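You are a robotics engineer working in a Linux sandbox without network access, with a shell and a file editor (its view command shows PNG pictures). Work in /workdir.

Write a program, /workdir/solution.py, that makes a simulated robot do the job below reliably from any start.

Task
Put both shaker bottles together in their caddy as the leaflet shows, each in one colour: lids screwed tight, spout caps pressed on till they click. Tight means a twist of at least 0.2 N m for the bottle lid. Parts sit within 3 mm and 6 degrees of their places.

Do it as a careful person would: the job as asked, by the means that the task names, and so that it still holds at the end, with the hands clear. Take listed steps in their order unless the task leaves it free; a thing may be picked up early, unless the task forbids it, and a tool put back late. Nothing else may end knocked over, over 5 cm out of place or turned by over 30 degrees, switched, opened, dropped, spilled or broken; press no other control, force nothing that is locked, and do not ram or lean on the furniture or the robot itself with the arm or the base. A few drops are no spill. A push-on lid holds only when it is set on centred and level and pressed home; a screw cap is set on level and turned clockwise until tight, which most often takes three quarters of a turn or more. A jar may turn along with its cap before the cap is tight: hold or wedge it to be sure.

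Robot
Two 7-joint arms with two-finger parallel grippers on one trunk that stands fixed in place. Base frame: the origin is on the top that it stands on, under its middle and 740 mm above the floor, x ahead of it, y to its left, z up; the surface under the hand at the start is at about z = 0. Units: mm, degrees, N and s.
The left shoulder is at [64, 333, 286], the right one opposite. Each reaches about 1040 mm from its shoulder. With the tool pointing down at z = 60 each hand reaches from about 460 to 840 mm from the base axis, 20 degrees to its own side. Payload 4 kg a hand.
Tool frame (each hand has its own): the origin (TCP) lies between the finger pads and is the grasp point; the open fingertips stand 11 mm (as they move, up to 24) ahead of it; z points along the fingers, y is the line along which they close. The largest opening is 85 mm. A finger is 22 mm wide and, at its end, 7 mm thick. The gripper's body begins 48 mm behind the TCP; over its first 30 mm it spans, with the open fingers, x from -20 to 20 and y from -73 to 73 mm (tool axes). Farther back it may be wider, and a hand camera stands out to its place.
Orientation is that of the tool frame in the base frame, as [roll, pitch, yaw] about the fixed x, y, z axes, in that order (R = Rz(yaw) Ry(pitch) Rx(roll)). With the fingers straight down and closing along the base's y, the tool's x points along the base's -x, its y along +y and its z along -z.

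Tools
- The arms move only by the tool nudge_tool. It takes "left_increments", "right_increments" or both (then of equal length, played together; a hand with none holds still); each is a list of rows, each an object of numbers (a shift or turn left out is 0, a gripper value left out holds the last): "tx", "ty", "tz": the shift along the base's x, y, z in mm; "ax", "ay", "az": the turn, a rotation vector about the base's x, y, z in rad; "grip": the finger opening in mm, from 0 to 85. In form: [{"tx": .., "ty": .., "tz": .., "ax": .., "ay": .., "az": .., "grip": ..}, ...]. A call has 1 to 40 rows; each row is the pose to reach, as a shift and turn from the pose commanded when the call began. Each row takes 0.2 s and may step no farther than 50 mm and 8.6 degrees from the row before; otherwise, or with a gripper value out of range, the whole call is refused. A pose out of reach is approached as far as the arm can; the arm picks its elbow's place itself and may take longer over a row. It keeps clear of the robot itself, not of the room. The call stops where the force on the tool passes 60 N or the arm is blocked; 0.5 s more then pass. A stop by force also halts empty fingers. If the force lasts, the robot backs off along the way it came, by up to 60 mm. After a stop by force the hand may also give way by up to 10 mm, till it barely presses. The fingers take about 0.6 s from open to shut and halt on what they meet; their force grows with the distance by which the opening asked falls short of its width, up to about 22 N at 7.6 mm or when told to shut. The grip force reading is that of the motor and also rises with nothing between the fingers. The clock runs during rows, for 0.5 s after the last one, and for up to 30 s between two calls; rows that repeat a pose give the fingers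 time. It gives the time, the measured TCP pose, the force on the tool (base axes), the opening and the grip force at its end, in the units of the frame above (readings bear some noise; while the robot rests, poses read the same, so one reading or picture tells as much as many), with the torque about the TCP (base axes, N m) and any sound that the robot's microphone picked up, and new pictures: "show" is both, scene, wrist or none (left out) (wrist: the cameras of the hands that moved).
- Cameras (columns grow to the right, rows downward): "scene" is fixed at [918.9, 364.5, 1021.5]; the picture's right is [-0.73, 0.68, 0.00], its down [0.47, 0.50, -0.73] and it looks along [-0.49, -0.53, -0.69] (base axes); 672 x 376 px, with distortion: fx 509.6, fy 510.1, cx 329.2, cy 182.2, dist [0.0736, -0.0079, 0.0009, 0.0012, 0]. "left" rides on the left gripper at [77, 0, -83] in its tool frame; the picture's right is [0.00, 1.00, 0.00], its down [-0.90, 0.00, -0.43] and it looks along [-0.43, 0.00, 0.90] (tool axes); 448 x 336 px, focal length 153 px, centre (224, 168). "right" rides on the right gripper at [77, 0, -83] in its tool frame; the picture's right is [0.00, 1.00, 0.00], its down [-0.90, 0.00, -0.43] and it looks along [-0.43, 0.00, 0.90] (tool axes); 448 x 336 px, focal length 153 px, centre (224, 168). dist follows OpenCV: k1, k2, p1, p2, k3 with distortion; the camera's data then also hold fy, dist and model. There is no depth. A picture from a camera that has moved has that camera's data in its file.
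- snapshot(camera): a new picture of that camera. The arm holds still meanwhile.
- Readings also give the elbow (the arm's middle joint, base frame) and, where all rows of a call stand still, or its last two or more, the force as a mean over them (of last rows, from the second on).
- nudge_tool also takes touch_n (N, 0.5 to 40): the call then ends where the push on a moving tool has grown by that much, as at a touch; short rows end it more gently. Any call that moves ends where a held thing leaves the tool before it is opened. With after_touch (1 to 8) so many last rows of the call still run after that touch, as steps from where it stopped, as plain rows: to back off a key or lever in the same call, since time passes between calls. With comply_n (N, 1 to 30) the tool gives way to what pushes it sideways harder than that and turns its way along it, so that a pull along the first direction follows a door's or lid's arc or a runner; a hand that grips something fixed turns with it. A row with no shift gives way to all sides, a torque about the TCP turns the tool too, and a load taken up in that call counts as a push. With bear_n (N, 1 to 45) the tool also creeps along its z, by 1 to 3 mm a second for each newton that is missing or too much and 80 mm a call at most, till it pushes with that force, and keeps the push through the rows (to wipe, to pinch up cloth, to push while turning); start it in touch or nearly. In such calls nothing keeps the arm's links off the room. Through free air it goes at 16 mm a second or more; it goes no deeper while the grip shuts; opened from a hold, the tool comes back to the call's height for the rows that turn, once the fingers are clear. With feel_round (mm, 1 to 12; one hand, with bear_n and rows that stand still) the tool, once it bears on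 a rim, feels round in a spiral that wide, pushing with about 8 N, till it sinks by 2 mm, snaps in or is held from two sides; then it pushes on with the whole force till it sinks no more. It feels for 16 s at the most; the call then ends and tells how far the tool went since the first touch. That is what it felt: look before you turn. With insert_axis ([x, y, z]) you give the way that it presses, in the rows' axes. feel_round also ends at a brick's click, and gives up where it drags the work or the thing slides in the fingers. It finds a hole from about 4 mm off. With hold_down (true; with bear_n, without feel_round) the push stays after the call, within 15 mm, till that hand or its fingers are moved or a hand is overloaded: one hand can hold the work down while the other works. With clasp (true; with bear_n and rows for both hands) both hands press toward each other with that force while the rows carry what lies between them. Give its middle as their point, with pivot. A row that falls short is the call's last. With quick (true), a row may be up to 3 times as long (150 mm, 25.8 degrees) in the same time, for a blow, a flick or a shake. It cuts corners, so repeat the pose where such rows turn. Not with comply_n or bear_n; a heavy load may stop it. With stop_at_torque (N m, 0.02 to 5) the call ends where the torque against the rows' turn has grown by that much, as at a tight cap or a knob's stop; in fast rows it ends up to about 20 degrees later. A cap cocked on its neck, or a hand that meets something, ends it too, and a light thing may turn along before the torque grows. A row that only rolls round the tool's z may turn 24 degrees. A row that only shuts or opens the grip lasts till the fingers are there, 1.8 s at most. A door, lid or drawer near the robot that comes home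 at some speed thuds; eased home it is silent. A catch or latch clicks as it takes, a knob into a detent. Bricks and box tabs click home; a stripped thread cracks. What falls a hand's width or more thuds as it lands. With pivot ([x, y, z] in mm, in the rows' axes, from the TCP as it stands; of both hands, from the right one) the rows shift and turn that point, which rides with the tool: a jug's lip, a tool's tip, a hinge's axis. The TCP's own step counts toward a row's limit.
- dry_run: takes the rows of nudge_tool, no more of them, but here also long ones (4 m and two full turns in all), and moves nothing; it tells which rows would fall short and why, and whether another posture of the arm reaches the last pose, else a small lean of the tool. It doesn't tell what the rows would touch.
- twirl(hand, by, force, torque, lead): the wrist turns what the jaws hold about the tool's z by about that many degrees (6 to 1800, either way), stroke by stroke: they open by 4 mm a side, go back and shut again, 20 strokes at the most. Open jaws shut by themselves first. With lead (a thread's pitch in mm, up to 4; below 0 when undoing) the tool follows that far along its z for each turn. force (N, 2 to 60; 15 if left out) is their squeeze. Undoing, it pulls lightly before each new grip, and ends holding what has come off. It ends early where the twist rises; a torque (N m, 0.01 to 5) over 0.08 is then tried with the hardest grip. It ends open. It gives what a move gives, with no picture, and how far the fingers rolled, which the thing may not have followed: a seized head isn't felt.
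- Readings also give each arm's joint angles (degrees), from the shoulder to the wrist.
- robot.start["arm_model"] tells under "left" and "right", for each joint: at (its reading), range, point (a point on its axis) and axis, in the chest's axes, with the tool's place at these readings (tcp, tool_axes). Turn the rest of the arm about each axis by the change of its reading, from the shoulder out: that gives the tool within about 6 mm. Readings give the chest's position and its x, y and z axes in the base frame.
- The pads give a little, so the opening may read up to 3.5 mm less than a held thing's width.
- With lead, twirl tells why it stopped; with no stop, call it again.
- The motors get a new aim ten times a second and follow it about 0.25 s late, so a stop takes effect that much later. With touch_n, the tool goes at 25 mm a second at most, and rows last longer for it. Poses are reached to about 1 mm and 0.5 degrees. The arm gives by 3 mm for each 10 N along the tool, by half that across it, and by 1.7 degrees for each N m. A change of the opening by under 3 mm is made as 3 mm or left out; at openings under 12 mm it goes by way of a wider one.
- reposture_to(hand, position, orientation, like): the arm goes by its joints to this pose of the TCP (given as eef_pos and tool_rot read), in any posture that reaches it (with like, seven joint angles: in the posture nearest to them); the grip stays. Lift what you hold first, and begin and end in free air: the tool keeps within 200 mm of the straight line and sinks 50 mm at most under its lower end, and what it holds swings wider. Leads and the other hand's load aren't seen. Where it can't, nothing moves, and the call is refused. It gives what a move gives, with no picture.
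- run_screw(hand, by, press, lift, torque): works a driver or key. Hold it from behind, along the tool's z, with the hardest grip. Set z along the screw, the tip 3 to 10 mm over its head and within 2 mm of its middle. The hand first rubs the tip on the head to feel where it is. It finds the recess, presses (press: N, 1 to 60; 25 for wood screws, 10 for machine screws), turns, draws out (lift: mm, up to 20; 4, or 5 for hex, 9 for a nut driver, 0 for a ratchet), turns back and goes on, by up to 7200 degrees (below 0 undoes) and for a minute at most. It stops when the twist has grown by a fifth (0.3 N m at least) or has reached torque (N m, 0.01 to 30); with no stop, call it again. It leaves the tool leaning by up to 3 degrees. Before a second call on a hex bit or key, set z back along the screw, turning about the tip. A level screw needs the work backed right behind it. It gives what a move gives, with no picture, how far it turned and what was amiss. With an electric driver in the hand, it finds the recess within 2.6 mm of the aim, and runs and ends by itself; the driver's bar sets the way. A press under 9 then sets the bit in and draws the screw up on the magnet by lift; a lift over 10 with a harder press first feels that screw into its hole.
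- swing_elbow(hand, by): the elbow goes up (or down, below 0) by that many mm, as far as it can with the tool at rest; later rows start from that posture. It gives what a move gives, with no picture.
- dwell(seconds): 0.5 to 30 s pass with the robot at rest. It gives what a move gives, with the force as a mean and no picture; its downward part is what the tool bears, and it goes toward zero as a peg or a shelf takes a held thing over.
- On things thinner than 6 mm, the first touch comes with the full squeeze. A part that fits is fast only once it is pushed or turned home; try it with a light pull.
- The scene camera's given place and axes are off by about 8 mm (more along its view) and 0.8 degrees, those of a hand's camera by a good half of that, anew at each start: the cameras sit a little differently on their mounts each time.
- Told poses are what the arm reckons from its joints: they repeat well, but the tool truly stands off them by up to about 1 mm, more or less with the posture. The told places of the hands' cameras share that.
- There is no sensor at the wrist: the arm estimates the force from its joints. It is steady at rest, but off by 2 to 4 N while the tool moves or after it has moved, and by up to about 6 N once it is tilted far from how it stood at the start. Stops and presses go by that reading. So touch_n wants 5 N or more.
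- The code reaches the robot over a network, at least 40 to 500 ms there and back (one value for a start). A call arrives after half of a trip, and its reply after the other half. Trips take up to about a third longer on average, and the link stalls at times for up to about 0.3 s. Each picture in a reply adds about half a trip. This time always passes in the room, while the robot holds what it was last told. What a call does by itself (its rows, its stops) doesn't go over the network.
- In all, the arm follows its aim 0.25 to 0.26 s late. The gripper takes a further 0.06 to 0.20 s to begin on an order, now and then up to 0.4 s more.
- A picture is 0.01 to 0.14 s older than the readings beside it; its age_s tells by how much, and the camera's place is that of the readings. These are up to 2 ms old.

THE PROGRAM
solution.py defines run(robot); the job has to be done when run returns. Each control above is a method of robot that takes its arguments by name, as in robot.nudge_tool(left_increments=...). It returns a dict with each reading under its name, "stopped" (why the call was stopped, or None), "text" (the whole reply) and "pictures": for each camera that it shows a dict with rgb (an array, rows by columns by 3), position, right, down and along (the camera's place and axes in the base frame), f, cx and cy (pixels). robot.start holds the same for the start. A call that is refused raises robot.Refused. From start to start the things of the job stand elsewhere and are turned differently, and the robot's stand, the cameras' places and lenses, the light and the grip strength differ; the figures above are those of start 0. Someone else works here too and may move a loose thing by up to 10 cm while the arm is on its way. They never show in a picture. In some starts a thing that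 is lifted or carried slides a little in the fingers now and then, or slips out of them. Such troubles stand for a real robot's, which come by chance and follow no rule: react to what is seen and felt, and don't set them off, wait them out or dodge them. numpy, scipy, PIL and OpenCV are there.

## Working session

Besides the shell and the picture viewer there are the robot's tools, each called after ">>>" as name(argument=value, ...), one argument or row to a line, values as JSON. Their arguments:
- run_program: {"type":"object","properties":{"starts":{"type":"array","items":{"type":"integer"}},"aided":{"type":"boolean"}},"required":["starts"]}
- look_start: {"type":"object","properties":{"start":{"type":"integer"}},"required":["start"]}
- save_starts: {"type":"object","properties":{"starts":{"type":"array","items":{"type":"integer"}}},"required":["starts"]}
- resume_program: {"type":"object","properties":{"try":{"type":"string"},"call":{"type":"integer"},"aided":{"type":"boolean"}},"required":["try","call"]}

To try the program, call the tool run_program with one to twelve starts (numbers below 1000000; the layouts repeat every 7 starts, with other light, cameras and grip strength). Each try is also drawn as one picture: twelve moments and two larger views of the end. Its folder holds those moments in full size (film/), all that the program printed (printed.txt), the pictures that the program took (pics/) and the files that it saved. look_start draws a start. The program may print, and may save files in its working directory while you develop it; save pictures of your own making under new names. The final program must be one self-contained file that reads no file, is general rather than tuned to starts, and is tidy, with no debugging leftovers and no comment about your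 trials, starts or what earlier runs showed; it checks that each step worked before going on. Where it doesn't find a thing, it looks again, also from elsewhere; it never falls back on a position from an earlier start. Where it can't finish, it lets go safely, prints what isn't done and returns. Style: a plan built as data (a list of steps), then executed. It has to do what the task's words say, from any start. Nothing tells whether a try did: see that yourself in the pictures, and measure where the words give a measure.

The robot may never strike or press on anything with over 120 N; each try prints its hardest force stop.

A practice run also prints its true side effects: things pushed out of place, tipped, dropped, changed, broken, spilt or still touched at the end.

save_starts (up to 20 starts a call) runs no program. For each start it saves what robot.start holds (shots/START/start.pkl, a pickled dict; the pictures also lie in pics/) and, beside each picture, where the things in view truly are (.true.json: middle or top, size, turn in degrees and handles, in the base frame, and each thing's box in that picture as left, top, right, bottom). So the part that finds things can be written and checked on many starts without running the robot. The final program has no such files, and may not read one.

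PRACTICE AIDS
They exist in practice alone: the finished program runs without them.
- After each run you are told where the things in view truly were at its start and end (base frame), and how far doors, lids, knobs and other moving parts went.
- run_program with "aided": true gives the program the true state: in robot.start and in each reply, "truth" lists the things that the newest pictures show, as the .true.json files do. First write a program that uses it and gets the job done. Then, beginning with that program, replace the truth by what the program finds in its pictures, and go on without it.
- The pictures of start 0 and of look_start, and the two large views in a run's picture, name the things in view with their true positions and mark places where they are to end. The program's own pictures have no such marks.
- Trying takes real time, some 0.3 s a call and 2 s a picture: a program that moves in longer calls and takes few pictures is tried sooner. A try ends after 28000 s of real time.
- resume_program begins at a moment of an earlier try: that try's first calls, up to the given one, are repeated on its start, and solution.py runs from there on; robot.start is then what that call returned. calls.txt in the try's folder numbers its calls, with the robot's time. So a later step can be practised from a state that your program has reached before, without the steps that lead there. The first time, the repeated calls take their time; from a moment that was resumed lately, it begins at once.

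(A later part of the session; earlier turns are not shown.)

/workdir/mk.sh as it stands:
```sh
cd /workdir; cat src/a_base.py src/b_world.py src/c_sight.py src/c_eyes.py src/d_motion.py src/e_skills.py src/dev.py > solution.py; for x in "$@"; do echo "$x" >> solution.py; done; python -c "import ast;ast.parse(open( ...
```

```bash
cd /workdir; cat src/d_motion.py
```

```text
# ---------------------------------------------------------------- moving

def between(start, end, step):
    """Postures on the straight way of the joints, the last one included."""
    count = int(abs(end.joints - start.joints).max() / step) + 1
    return [start.arm.forward(joints) for joints in np.linspace(start.joints, end.joints, count + 1)[1:-1]] + [end]


def route(here, goal, room, detours=150):
    """Postures that lead clear to the goal: straight up (or else aside), across by the joints, straight down."""
    def lifts(posture, direction=UP, step=25):
        found, least = [], min(room(posture) - 2, 4)
        for lift in range(0, 12 * step, step):
            raised = posture.shifted(lift * direction) if lift else posture
            distance = room(raised)
            if lift and (raised.slack() < min(0, posture.slack()) or distance < least):
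                break
            if distance > 5:
                found.append((lift ** 2 + 3000 * max(15 - distance, 0), raised, min(distance - 2, 14)))
        return found

    def clear(start, end, need):
        count = int(abs(end.joints - start.joints).max() / 3) + 2
        steps = np.linspace(start.joints, end.joints, count + 1)[1:-1]
        return all(room(here.arm.forward(joints)) > need for first in (2, 0, 3, 1) for joints in steps[first::4])

    starts = lifts(here) or [start for aside in RING[::6] for start in lifts(here, aside, 8)]
    ends = sorted(product(starts, lifts(goal)), key=lambda pair: pair[0][0] + pair[1][0])
    for (_, start, first), (_, end, last) in ends:
        if clear(start, end, min(first, last)):
            return [start, end]
    chance = np.random.default_rng(0)
    for _ in range(detours if ends else 0):
        (_, start, first), (_, end, last) = ends[chance.integers(len(ends))]
        share = chance.uniform(0.2, 0.8, 7)
        via = here.arm.forward(share * start.joints + (1 - share) * end.joints + chance.normal(0, 15, 7))
        if via.slack() > 0 and via.place[2] < 550 and room(via) > 20 and clear(start, via, first) and clear(via, end, last):
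            return [start, via, end]
    return None


class Hand:
    """One arm and its gripper: readings, straight moves and planned ways."""

    def __init__(self, cell, side):
        self.cell, self.side, self.arm = cell, side, cell.arms[side]
        self.load, self.parked = None, False

    def reading(self, name):
        return np.array(self.cell.state[f"{self.side}_{name}"], float)

    @property
    def place(self):
        return self.reading("eef_pos")

    @property
    def axes(self):
        return Rotation.from_euler("xyz", self.reading("tool_rot"), degrees=True).as_matrix()

    @property
    def opening(self):
        return float(self.reading("gripper_width"))

    @property
    def posture(self):
        return replace(self.arm.forward(self.reading("joint angles")), place=self.place, axes=self.axes)

    def play(self, poses, grip=None, **options):
        """Play poses as rows; returns why the motion stopped early, or None."""
        self.parked = False
        for first in range(0, len(poses), 40):
            rows = []
            for place, axes in poses[first:first + 40]:
                row = dict(zip(("tx", "ty", "tz", "ax", "ay", "az"),
                               np.r_[place - self.place, rotvec(axes @ self.axes.T)].tolist()))
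                rows.append(row if grip is None else dict(row, grip=float(grip)))
            stopped = self.cell.call("nudge_tool", **{f"{self.side}_increments": rows}, **options)
            if self.load and ("left the tool" in (stopped or "") or self.opening < 3):
                part, self.load = self.load[0], None
                part.foot, part.frame, part.disturbed = np.r_[self.place[:2], TRAY_FLOOR], np.eye(3), True
                raise Trouble(f"the {part} has slipped out of the fingers")
            if stopped:
                return stopped
        return None

    def line(self, *goals, step=25.0, swing=6.0):
        """Poses from here through the goals, each a place and tool axes."""
        poses = [(self.place, self.axes)]
        for place, axes in goals:
            start, frame = poses[-1]
            spin = rotvec(axes @ frame.T)
            count = max(np.linalg.norm(place - start) / step, np.degrees(np.linalg.norm(spin)) / swing)
            for share in np.linspace(0, 1, int(count) + 2)[1:]:
                poses.append((start + share * (place - start), cv2.Rodrigues(share * spin)[0] @ frame))
        return poses[1:]

    def move(self, place, axes=None, step=25.0, grip=None, within=4.0):
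        """Go straight through free air and make sure of having arrived."""
        axes = self.axes if axes is None else axes
        for _ in range(3):
            poses = self.line((place, axes), step=step)
            stopped = self.play(poses + poses[-1:], grip)
            if stopped:
                raise Trouble(f"the {self.side} arm was stopped: {stopped}")
            if np.linalg.norm(self.place - place) < within:
                return
        if np.linalg.norm(self.place - place) > 4:
            raise Trouble(f"the {self.side} arm falls short")

    def feel(self, shift, force=7.0, step=3.0):
        """Go slowly by this shift until something is touched; returns the way that is left."""
        goal, axes = self.place + shift, self.axes
        for _ in range(4):
            before = self.place
            stopped = self.play(self.line((goal, axes), step=step), touch_n=force)
            if not stopped or (self.place - before) @ unit(shift) < 1:
                break
        return (goal - self.place) @ unit(shift)

    def grip(self, opening):
        self.play([(self.place, self.axes)] * 2, float(np.clip(opening, 0, 85)))
        return self.opening

    def release(self, by):
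        part, self.load = self.load[0], None
        self.grip(part.width + by)

    def rise(self, by, step=20.0):
        self.move(self.place + by * UP, step=step)

    def spheres(self, posture, opening, sag):
        """The hand and the rims of what it carries, which may hang lower by this share of its height."""
        spheres = [posture.hand(opening)]
        if self.load:
            part, foot, axis = self.load
            ring = np.array([heading(angle) for angle in range(0, 360, 45)]) @ frame_of(axis).T
            for height in np.linspace(-sag, 1, 3) * part.height:
                points = (foot + height * axis + part.radius * ring) @ posture.axes.T + posture.place
                spheres.append(np.c_[points, np.full(8, 2.0)])
        return np.vstack(spheres)

    def room(self, opening, other=None, without=(), sag=0.0):
        """A function that gives a posture's least distance to the things and the other arm."""
        things = self.cell.world.room([*without, *(self.load or ())[:1]])
        other = other or self.cell.other(self).posture
        others = other.hand(70), other.links()

        def distance(posture):
            hand, links = self.spheres(posture, opening, sag), posture.links()
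            return min(things(np.vstack([hand, links[:7]])), apart((hand, links), others))
        return distance

    def travel(self, goal):
        """Go to a posture along a clear way."""
        room = self.room(self.opening, sag=0.2)
        if not (stops := route(self.posture, goal, room)):
            # The arm picks its elbow's place itself, and may have let it sink toward something.
            self.cell.call("swing_elbow", hand=self.side, by=150)
            if not (stops := route(self.posture, goal, room)):
                raise Trouble(f"no clear way for the {self.side} arm")
        self.follow(stops)
        self.move(goal.place, goal.axes)

    def follow(self, stops):
        if np.linalg.norm(stops[0].place - self.place) > 1:
            self.move(stops[0].place, step=20)
        for start, end in zip(stops, stops[1:]):
            change = abs(end.joints - start.joints)
            if self.load or change.max() < 20:
                goals = [(item.place, item.axes) for item in between(start, end, 4)]
                stopped = self.play(self.line(*goals, step=30, swing=8))
            else:
                hops = between(start, end, 55 * change.max() / max(change[:4].max(), 1))
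                stopped = next(filter(None, map(self.reposture, hops)), None)
            if stopped:
                raise Trouble(f"the {self.side} arm was stopped: {stopped}")

    def reposture(self, goal):
        self.parked = False
        orientation = Rotation.from_matrix(goal.axes).as_euler("xyz", degrees=True)
        try:
            return self.cell.call("reposture_to", hand=self.side, position=goal.place.tolist(),
                                  orientation=orientation.tolist(), like=goal.joints.tolist())
        except self.cell.robot.Refused:
            return self.play(self.line((goal.place, goal.axes)))

    def park(self):
        if not self.parked:
            self.travel(self.cell.rest(self))
            self.parked = True


class Cell:
    """The robot with its latest readings, and what it knows of the table."""

    def __init__(self, robot):
        self.robot, self.state, self.heard = robot, robot.start, ""
        self.arms = {side: Arm(robot.start, side) for side in SIDES}
        self.world = World(self.arms)
        self.hands = [Hand(self, side) for side in SIDES]
        self.world.widen([hand.place for hand in self.hands], 120)
        self.eyes, self.failures, self.chance = Eyes(self), 0, np.random.default_rng(0)

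    def call(self, name, **arguments):
        self.state = getattr(self.robot, name)(**arguments)
        self.heard += str(self.state.get("heard") or "")
        return self.state["stopped"]

    def variation(self):
        """A chance cost that makes a new try go another way than those that failed."""
        return self.chance.uniform(0, 4 * self.failures)

    def other(self, hand):
        return self.hands[hand is self.hands[0]]

    def rest(self, hand):
        """A high posture out of the way: to the arm's own side if the work stands before it."""
        arm, caddy = hand.arm, self.world.caddy
        aside = caddy.foot is not None and np.linalg.norm((caddy.middle - arm.shoulder)[:2]) < 450
        postures = (arm.inverse(np.r_[arm.shoulder[:2], 340] + 380 * heading(yaw), attitude(yaw))
                    for yaw in arm.sign * aside * np.array([-85, -55, -25, 0]))
        return next(posture for posture in postures if self.world.within(posture.hand(85)) > 15)

    def use(self, hand):
        self.other(hand).park()
        return hand
```

```bash
cd /workdir; cat src/e_skills.py
```

```text
# ---------------------------------------------------------------- picking and placing

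TILTS = (0, 8, -8, 15, -15, 22, -22, 30)
YAWS = range(-180, 180, 15)
VIEW_HEIGHT, HOLD_RISE = 65.0, 80.0


def grasp_place(part, foot, axes):
    """Where the TCP goes to hold the upright part with its foot here."""
    above, inset = {"bottle": (part.height - 44, 20), "ball": (6, 6), "grid": (12, 6)}.get(part.kind, (2.5, 6))
    ahead = axes[:, 2]
    tips = foot + (above + 11 * np.linalg.norm(ahead[:2])) * UP + inset * ahead * [1, 1, 0]
    return tips - reach_of_tips(part.width) * ahead


def fallen_grasp_place(part, height, axes):
    """Where the TCP goes to hold a fallen part at this height along its axis."""
    ahead = axes[:, 2]
    tips = part.foot + height * part.axis + 10 * ahead
    tips[2] = max(tips[2], TRAY_FLOOR + 3 + 11 * np.linalg.norm(ahead[:2]))
    return tips - reach_of_tips(part.width) * ahead


def upright_tilt(axis):
    """The tilt of the tool at which a part stands upright that has this axis in the fingers."""
    return np.degrees(np.arctan2(-axis[0], -axis[2]))


def stances(hand, place_for, tilt, openings, rise, without, yaws=YAWS):
    """The usable ways to stand at a spot with this tilt: (cost, roll, posture, opening)."""
    found, cell, least = [], hand.cell, 0.5 if hand.load else 2.5
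    rooms = [hand.room(opening, cell.rest(cell.other(hand)), without) for opening in openings]
    for yaw in yaws:
        axes = attitude(yaw, tilt)
        low = hand.arm.inverse(place_for(axes), axes)
        if low.slack() < least or (high := low.shifted(rise * UP)).slack() < least:
            continue
        roll, slack = wrap(yaw - hand.arm.outward(low.place)), min(low.slack(), high.slack())
        column = low, replace(low, place=low.place + 20 * UP)
        for opening, room in zip(openings, rooms):
            near, far = min(map(room, column)), room(high)
            if near > least / 2 and far > 6 + least:
                cost = abs(roll) / 12 + 1.5 * max(8 - slack, 0) + 2 * max(5 - near, 0) + max(15 - far, 0)
                found.append((cost + (openings[0] - opening) / 2 + cell.variation(), roll, low, opening))
    return found


def seat_stances(hand, part, place_for, tilt):
    world = hand.cell.world
    return stances(hand, place_for, tilt, (part.width + 10,), ENTRY_DEPTH[part.kind] + VIEW_HEIGHT,
                   [part, world.support(part), *world.stack(part.colour)])


def openings_for(part):
    return min(part.width + 22, 85), part.width + 10


def grasps(cell, part):
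    """Ways to take an upright part that also serve at its seat: (cost, hand, posture, opening)."""
    least = np.inf
    for higher, tilt, hand in product((0, 7), TILTS, cell.hands):
        foot, seat = part.foot + higher * UP, cell.world.seat(part) + higher * UP
        puts = 6 * higher + abs(tilt) < least and seat_stances(hand, part, partial(grasp_place, part, seat), tilt)
        picks = puts and stances(hand, partial(grasp_place, part, foot), tilt, openings_for(part), 110, [part])
        for cost, roll, posture, opening in picks or ():
            cost += 6 * higher + abs(tilt) + min(put[0] + abs(roll - put[1]) / 6 for put in puts)
            least = min(least, cost)
            yield cost, hand, posture, opening


def righting_grasps(cell, part):
    """Ways to take a fallen part across its axis so that the wrist can turn it upright."""
    yaws = bearing(part.axis) + np.array([0, 180]) if abs(part.axis[2]) < 0.97 else YAWS
    heights = {"bottle": (part.height - 32, part.height / 2, 22), "grid": (2,)}.get(part.kind, (8,))
    for height, tilt, hand in product(heights, range(-64, 45, 9), cell.hands):
        place_for = partial(fallen_grasp_place, part, height)
        for cost, _, posture, opening in stances(hand, place_for, tilt, openings_for(part), 90, [], yaws):
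            cost += abs(tilt) / 4 + abs(upright_tilt(part.axis @ posture.axes) + 15) + heights[0] - height
            yield cost, hand, posture, opening


def cheapest(ways, aim):
    """The way that costs least, without its cost."""
    if not ways:
        raise Trouble(f"no way to {aim}")
    return min(ways, key=lambda way: way[0])[1:]


def stays(cell, hand, thing, within):
    """Look at the thing, and for it if it has gone; tells whether it is about where it was thought to be."""
    before = np.array([thing.foot, thing.top])
    if cell.eyes.look(hand, thing, cell.eyes.view(hand)):
        return np.linalg.norm([thing.foot, thing.top] - before, axis=1).max() < within
    if thing.fitted or not cell.eyes.search(thing):
        raise Trouble(f"the {thing} is not to be seen")
    return False


def fetch(cell, part):
    """Take the part; returns the hand that holds it."""
    for _ in range(6):
        ways = list((grasps if part.upright else righting_grasps)(cell, part))
        part.disturbed |= not ways
        hand, pick, opening = cheapest(ways, f"take the {part}")
        tips = pick.place[2] - reach_of_tips(opening) - 11 * abs(pick.axes[2, 0])
        offset, clear = pick.place - part.foot, (max(item[-1] for item in part.blocks()) + 8 - tips) * UP
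        cell.use(hand).grip(opening)
        hand.travel(pick.shifted(clear + 55 * UP))
        if not stays(cell, hand, part, 8):
            continue
        hand.move(part.foot + offset + clear, pick.axes, step=12)
        if not stays(cell, hand, part, 4):
            continue
        hand.move(part.foot + offset + clear, pick.axes, within=0.8)
        if hand.feel(part.foot + offset - hand.place, force=6) > 2 or abs(hand.grip(0) - part.width + 1) > 3.5:
            part.disturbed = True
            hand.grip(opening)
            hand.rise(clear[2] + 20)
            raise Trouble(f"the fingers did not get hold of the {part}")
        hand.load = part, (part.foot - hand.place) @ hand.axes * [1, 0, 1], unit(part.axis @ hand.axes * [1, 0, 1])
        return hand
    raise Trouble(f"the {part} does not stay where it was seen")


def resting_tilts(part, axis):
    """The tool's tilts at which to set the part down, the best first; one that would topple is laid flat."""
    upright = upright_tilt(axis)
    tilts = list(dict.fromkeys(np.clip(upright, [-85, -75, -66, -55, -40, -20], [50, 42, 35, 28, 20, 10])))
    if lean := {"bottle": 16, "cap": 35}.get(part.kind):
        return [tilt for tilt in tilts if abs(tilt - upright) < lean] + [upright - np.copysign(90, upright)]
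    return tilts


def resting_place(cell, hand):
    """A free spot for the held part, and the posture that has it just over that spot."""
    part, foot, axis = hand.load
    points = np.vstack(part.pieces) @ frame_of(axis).T + foot

    def place_for(spot, axes):
        return spot - np.r_[(axes @ points.mean(axis=0))[:2], (points @ axes[2]).min() - 4]

    yaws = yaw_and_tilt(hand.axes)[0] + np.arange(0, 360, 30)
    for tilt, spot in product(resting_tilts(part, axis), cell.world.free_spots(part)):
        if found := stances(hand, partial(place_for, spot), tilt, (part.width + 12,), 60, [part], yaws):
            return spot, cheapest(found, f"set the {part} down")[1]
    raise Trouble(f"no room to set the {part} down")


def set_down(cell, hand):
    part, (spot, put) = hand.load[0], resting_place(cell, hand)
    cell.use(hand).travel(put.shifted(40 * UP))
    hand.feel(-50 * UP, force=5)
    hand.release(12)
    part.foot, part.frame, part.disturbed = spot, np.eye(3), True
    hand.rise(60, step=10)


def stand_back(hand, place, axes, distances):
    """Go to the place, but as far back from it as there is room, which brings the camera over it."""
    room, back = hand.room(hand.opening), -heading(yaw_and_tilt(axes)[0])
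    goals = [hand.arm.inverse(place + distance * back, axes) for distance in distances]
    hand.travel(next((goal for goal in goals if goal.slack() > 2 and room(goal) > 8), goals[-1]))


def hover(cell, hand):
    """Bring the held part over its seat and measure both there; returns the tool's yaw."""
    world, part = cell.world, hand.load[0]
    for _ in range(4):
        seat, (_, foot, axis) = world.seat(part), hand.load
        now = wrap(yaw_and_tilt(hand.axes)[0] - hand.arm.outward(hand.place))
        puts = seat_stances(hand, part, lambda axes: seat - axes @ foot, upright_tilt(axis))
        put, = cheapest([(cost + abs(roll - now) / 6, put) for cost, roll, put, _ in puts], f"place the {part}")
        cell.use(hand)
        stand_back(hand, put.place + (ENTRY_DEPTH[part.kind] + VIEW_HEIGHT) * UP, put.axes, (30, 15, 0))
        if stays(cell, hand, world.support(part), 8) and np.linalg.norm(world.seat(part) - seat) < 8:
            return yaw_and_tilt(put.axes)[0]
    raise Trouble(f"the {world.support(part)} does not stay where it was seen")


def lower(cell, hand, yaw, spread):
    """Lower the held part onto its seat, trying this far round about if it lands on the rim; tells whether it went in."""
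    part, foot, axis = hand.load
    axes, depth, beyond = attitude(yaw, upright_tilt(axis)), ENTRY_DEPTH[part.kind], 4 if part.kind == "ball" else 9
    aim, level = cell.world.seat(part) - axes @ foot, hand.place[2]
    offsets = [spread * heading(angle + 30 * spread) for angle in range(0, 360, 60) if spread]
    hand.move(np.r_[aim[:2], level], axes)
    for place in aim + np.array([np.zeros(3), *offsets]):
        hand.move(place + (depth + 7) * UP, axes, step=15, within=0.6)
        short = hand.feel(place - beyond * UP - hand.place) - beyond
        note("lower", part, place - aim, "short", round(short, 1))
        if short < max(min(depth / 2, 9), 3.5):
            return True
        hand.rise(5)
    hand.rise(level - hand.place[2])
    return False


def insert(cell, hand):
    """Carry the held part to its seat, let it go there and see that it sits."""
    world, part = cell.world, hand.load[0]
    cell.heard = ""
    if not any(lower(cell, hand, hover(cell, hand), spread) for spread in (0, 1.3, 2.6)):
        raise Trouble(f"the {part} does not go into its place")
    hand.release(6 if part.kind in ("ball", "grid") else 12)
    world.set_in(part)
    hand.rise(85 if part.kind == "bottle" else 55)
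    hand.grip(85)
    check_seated(cell, hand, part)


def check_seated(cell, hand, part):
    """Look at the part in its seat, if need be from above; if it does not show, make sure that it lies nowhere else."""
    stand_back(hand, hand.place, hand.axes, (60, 40, 20, 0))
    views = chain([cell.eyes.view(hand)], cell.eyes.views_of(hand, part.middle))
    if not any(cell.eyes.look(hand, part, view) for view in views):
        part.fitted = False
        if cell.eyes.search(part):
            raise Trouble(f"the {part} is not in its place")
        cell.world.set_in(part)


def install(cell, part):
    """Fetch a part and set it into its place; one that has fallen over is first stood up."""
    for _ in range(5):
        if part.fitted:
            return
        if part.disturbed and not cell.eyes.search(part):
            raise Trouble(f"the {part} is not to be seen")
        hand = fetch(cell, part)
        (insert if part.upright else set_down)(cell, hand)
    raise Trouble(f"the {part} does not stand up")


# ---------------------------------------------------------------- screwing and pressing

def turning_ways(hand, lid, room):
    """The ways to swing the seated lid to and fro: (distance, merit, spheres, yaw, tilt, posture above)."""
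    opening, foot = lid.width + 12, hand.cell.world.seat(lid) - LID_TRAVEL * UP
    for tilt in (0, 8, -8, 15, -15, 22, -22, 29, -29):
        ring = []
        for yaw in range(0, 360, 10):
            low = hand.arm.inverse(grasp_place(lid, foot, attitude(yaw, tilt)), attitude(yaw, tilt))
            ring.append((low, room(low.hand(opening)) if low.slack() > 2 else 0))
        for index in range(36):
            sweep, distances = zip(*[ring[(index + step) % 36] for step in range(-2, 3)])
            if min(distances) < 4 or np.ptp([posture.joints[6] for posture in sweep]) > 150:
                continue
            above = sweep[-1].shifted(60 * UP)
            slack = min(posture.slack() for posture in (*sweep, above))
            if slack > 2:
                body = [np.vstack(spheres) for spheres in zip(*[(item.hand(opening), item.links()) for item in sweep[::2]])]
                stretch = max(50 - min(posture.joints[3] for posture in sweep), 0)
                yield min(distances), min(slack, 9) / 3 - abs(tilt) / 5 - stretch / 3, body, 10 * index, tilt, above


def holding_ways(hand, bottle, room):
    """The ways to hold the bottle from the side: (distance, merit, spheres, posture)."""
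    stack = np.array([block(bottle.foot, bottle.top[2] + 16, bottle.radius + 1)])
    for yaw, tilt, drop, swivel in product(range(0, 360, 10), (-85, -78, -70, 58), (48, 40), range(-60, 61, 30)):
        axes = attitude(yaw, tilt)
        posture = hand.arm.inverse(bottle.top - drop * UP - 8 * axes[:, 2], axes, swivel)
        if posture.slack() < 4 or (above := posture.shifted(HOLD_RISE * UP)).slack() < 4:
            continue
        distance = min(room(np.vstack([item.hand(bottle.width + 22), item.links()[:9]])) for item in (posture, above))
        if distance > 4 and clearance(posture.hand(bottle.width + 22), stack) > 4:
            merit = min(posture.slack(), above.slack(), 15) / 3 - abs(swivel) / 30
            yield distance, merit - hand.cell.variation(), (posture.hand(bottle.width), posture.links()), posture


def choose_screwing(cell, bottle, lid):
    """The hand that holds the bottle, its posture, and the other hand's yaw, tilt and posture above the lid."""
    room, pairs = cell.world.room(cell.world.stack(bottle.colour)), []
    for holder in cell.hands:
        turns = list(turning_ways(cell.other(holder), lid, room))
        for hold, turning in product(holding_ways(holder, bottle, room) if turns else (), turns):
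            near = np.array([hold[0], turning[0], apart(hold[2], turning[2]), (gap(hold[2][1], turning[2][1]) - 30) / 2])
            if near.min() > 4:
                pairs.append((hold[1] + turning[1] - (120 / near).sum(), holder, hold[3], *turning[3:]))
    for _, holder, hold, yaw, tilt, above in sorted(pairs, key=lambda pair: -pair[0])[:40]:
        turner = cell.other(holder)
        if (route(cell.rest(turner), above, turner.room(lid.width + 12, hold), 40) and
                route(cell.rest(holder), hold.shifted(HOLD_RISE * UP), holder.room(bottle.width + 22, cell.rest(turner)), 40)):
            return holder, hold, yaw, tilt, above
    raise Trouble(f"no room for two hands at the {bottle}")


def turn_tight(cell, holder, lid, yaw, tilt):
    """Turn the lid clockwise, stroke by stroke, until it is down and turns no further."""
    turner, tight, heights, resisted = cell.other(holder), cell.world.seat(lid)[2] - LID_TRAVEL, [], 0
    for stroke in range(30):
        if (height := cell.eyes.height(holder, lid)) is not None:
            heights.append(height)
            lid.foot[2] = np.clip(np.mean(heights[-2:]), tight, tight + LID_TRAVEL)
        # Weak fingers slip on the tight lid before the wrist feels it: then it has to be seen to sink no more.
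        still = stroke > 18 and len(heights) > 5 and np.mean(heights[-6:-3]) - np.mean(heights[-3:]) < 0.5
        if lid.foot[2] < tight + 0.6 * LID_TRAVEL and (resisted > 1 or still):
            return True
        sweep = [(grasp_place(lid, lid.foot, axes), axes) for axes in (attitude(yaw - angle, tilt) for angle in range(-20, 21, 5))]
        turner.move(*sweep[0], within=0.8)
        if abs(turner.grip(0) - lid.width + 1) > 4:
            raise Trouble(f"the fingers did not get hold of the {lid}")
        resisted += bool(turner.play(sweep[1:], stop_at_torque=0.75))
        done = wrap(yaw + 20 - yaw_and_tilt(turner.axes)[0])
        note("stroke", round(done), turner.reading("wrist_torque"), holder.reading("wrist_torque"), turner.reading("contact_force"))
        turner.grip(lid.width + 12)
        turner.play(turner.line(*sweep[:max(round(done / 5), 1)][::-1], swing=8))
    return False


def screw(cell, lid):
    """Hold the bottle with one hand and turn the lid with the other until it is tight."""
    install(cell, lid)
    bottle = cell.world.support(lid)
    holder, hold, yaw, tilt, above = choose_screwing(cell, bottle, lid)
    note("screw", holder.side, yaw_and_tilt(hold.axes), hold.swivel, hold.place, "turner", yaw, tilt)
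    turner, planned = cell.other(holder), bottle.foot.copy()
    cell.use(holder).grip(bottle.width + 22)
    holder.travel(hold.shifted(HOLD_RISE * UP))
    holder.move(hold.place + (bottle.foot - planned) + HOLD_RISE * UP, hold.axes, step=12, within=0.8)
    if holder.feel(-HOLD_RISE * UP, force=8, step=5) > 3 or abs(holder.grip(0) - bottle.width + 1) > 4:
        raise Trouble(f"the fingers did not get hold of the {bottle}")
    turner.grip(lid.width + 12)
    turner.travel(above)
    if not stays(cell, turner, lid, 8):
        raise Trouble(f"the {lid} has moved")
    turner.move(grasp_place(lid, lid.foot, above.axes) + 25 * UP, above.axes, step=12, within=0.7)
    if turner.feel(-25 * UP) > 2:
        raise Trouble(f"the fingers do not get round the {lid}")
    tight = turn_tight(cell, holder, lid, yaw, tilt)
    turner.rise(25)
    turner.move(above.place, above.axes)
    holder.grip(bottle.width + 22)
    turner.park()
    holder.rise(HOLD_RISE, step=12)
    if not tight:
        lid.fitted = lid.foot[2] < cell.world.seat(lid)[2] - LID_TRAVEL / 3
        raise Trouble(f"the {lid} does not screw down")
    lid.foot[2] = cell.world.seat(lid)[2] - LID_TRAVEL


def press(cell, cap):
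    """Press the cap on with the closed fingertips until it clicks."""
    def place_for(axes):
        edge = 9 * axes[:, 0] * -np.sign(round(axes[2, 0], 2))
        return cap.top - reach_of_tips(0) * axes[:, 2] - edge

    install(cell, cap)
    ways = [(cost + abs(tilt) + 8 * hand.parked, hand, posture) for hand, tilt in product(cell.hands, TILTS)
            for cost, _, posture, _ in stances(hand, place_for, tilt, (0,), 50, [cap])]
    hand, posture = cheapest(ways, f"press the {cap}")
    cell.use(hand).travel(posture.shifted(50 * UP))
    hand.grip(0)
    hand.move(place_for(posture.axes) + 8 * UP, posture.axes, step=10, within=0.7)
    touched = hand.feel(-14 * UP) > 0.5
    for force in (20, 32, 45) if touched else ():
        hand.play([(hand.place, hand.axes)] * 8, bear_n=force)
        note("press", force, hand.place, hand.reading("contact_force"), cell.heard)
        if "snap" in cell.heard:
            break
    hand.rise(55)
    hand.grip(85)
    check_seated(cell, hand, cap)
    if "snap" not in cell.heard:
        raise Trouble(f"the {cap} has not clicked")


# ---------------------------------------------------------------- the job

def survey(cell):
    cell.eyes.survey()


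def withdraw(cell):
    for hand in cell.hands:
        hand.park()


def let_go(cell):
    """Set down what is held, open the fingers and take the hands clear, the upper one first if it can."""
    for hand in 2 * sorted(cell.hands, key=lambda hand: -hand.place[2]):
        with suppress(Trouble, cell.robot.Refused):
            if hand.load:
                set_down(cell, hand)
            elif hand.place[2] < 180 and cell.world.room()(hand.posture.hand(hand.opening)) < 10:
                hand.grip(hand.opening + 14)
                if hand.room(85, without=cell.world.parts.values())(hand.posture.shifted(HOLD_RISE * UP)) > -5:
                    hand.feel(HOLD_RISE * UP, force=12, step=5)
            hand.park()


# The leaflet's steps in their order; within a step either colour may go first.
PLAN = [
    ("find all parts", survey, None),
    ("stand the bottles in the caddy", install, "bottle"),
    ("put a mixing ball into each bottle", install, "ball"),
    ("set the strainer grids in", install, "grid"),
    ("screw the lids tight", screw, "lid"),
    ("press the spout caps on", press, "cap"),
    ("take the hands away", withdraw, None),
]


def carry_out(cell, skill, kind):
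    """Do one step of the plan, starting afresh after a mishap; returns the parts for which it is not done."""
    pending = [[cell.world.parts[kind, colour]] for colour in BOTTLE_RADIUS] if kind else [[]]
    cell.failures = 0
    while pending and cell.failures < 6:
        try:
            checkpoint(cell, skill, pending[0])
            skill(cell, *pending[0])
            pending, cell.failures = pending[1:], 0
        except (Trouble, cell.robot.Refused) as trouble:
            print(f"Mishap: {trouble}")
            note("TROUBLE", trouble)
            let_go(cell)
            cell.failures += 1
            if cell.failures % 2 == 0:
                pending.reverse()
    return pending


def run(robot):
    cell = Cell(robot)
    for index, (_, skill, kind) in enumerate(PLAN):
        if pending := carry_out(cell, skill, kind):
            parts = "".join(f" ({part})" for parts in pending for part in parts)
            print("Not done: " + "; ".join([PLAN[index][0] + parts, *(step[0] for step in PLAN[index + 1:])]))
            return
    print("Both shakers stand assembled in the caddy.")
```

```bash
cd /workdir; cp -r src w/src_ctx9a; sh mk.sh; tail -3 solution.py; ls runs | tail -5
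```

```text
        note(traceback.format_exc()); print(traceback.format_exc())
    finally:
        dump()
031_start70
031_start71
031_start72
031_start73
031_start79
```

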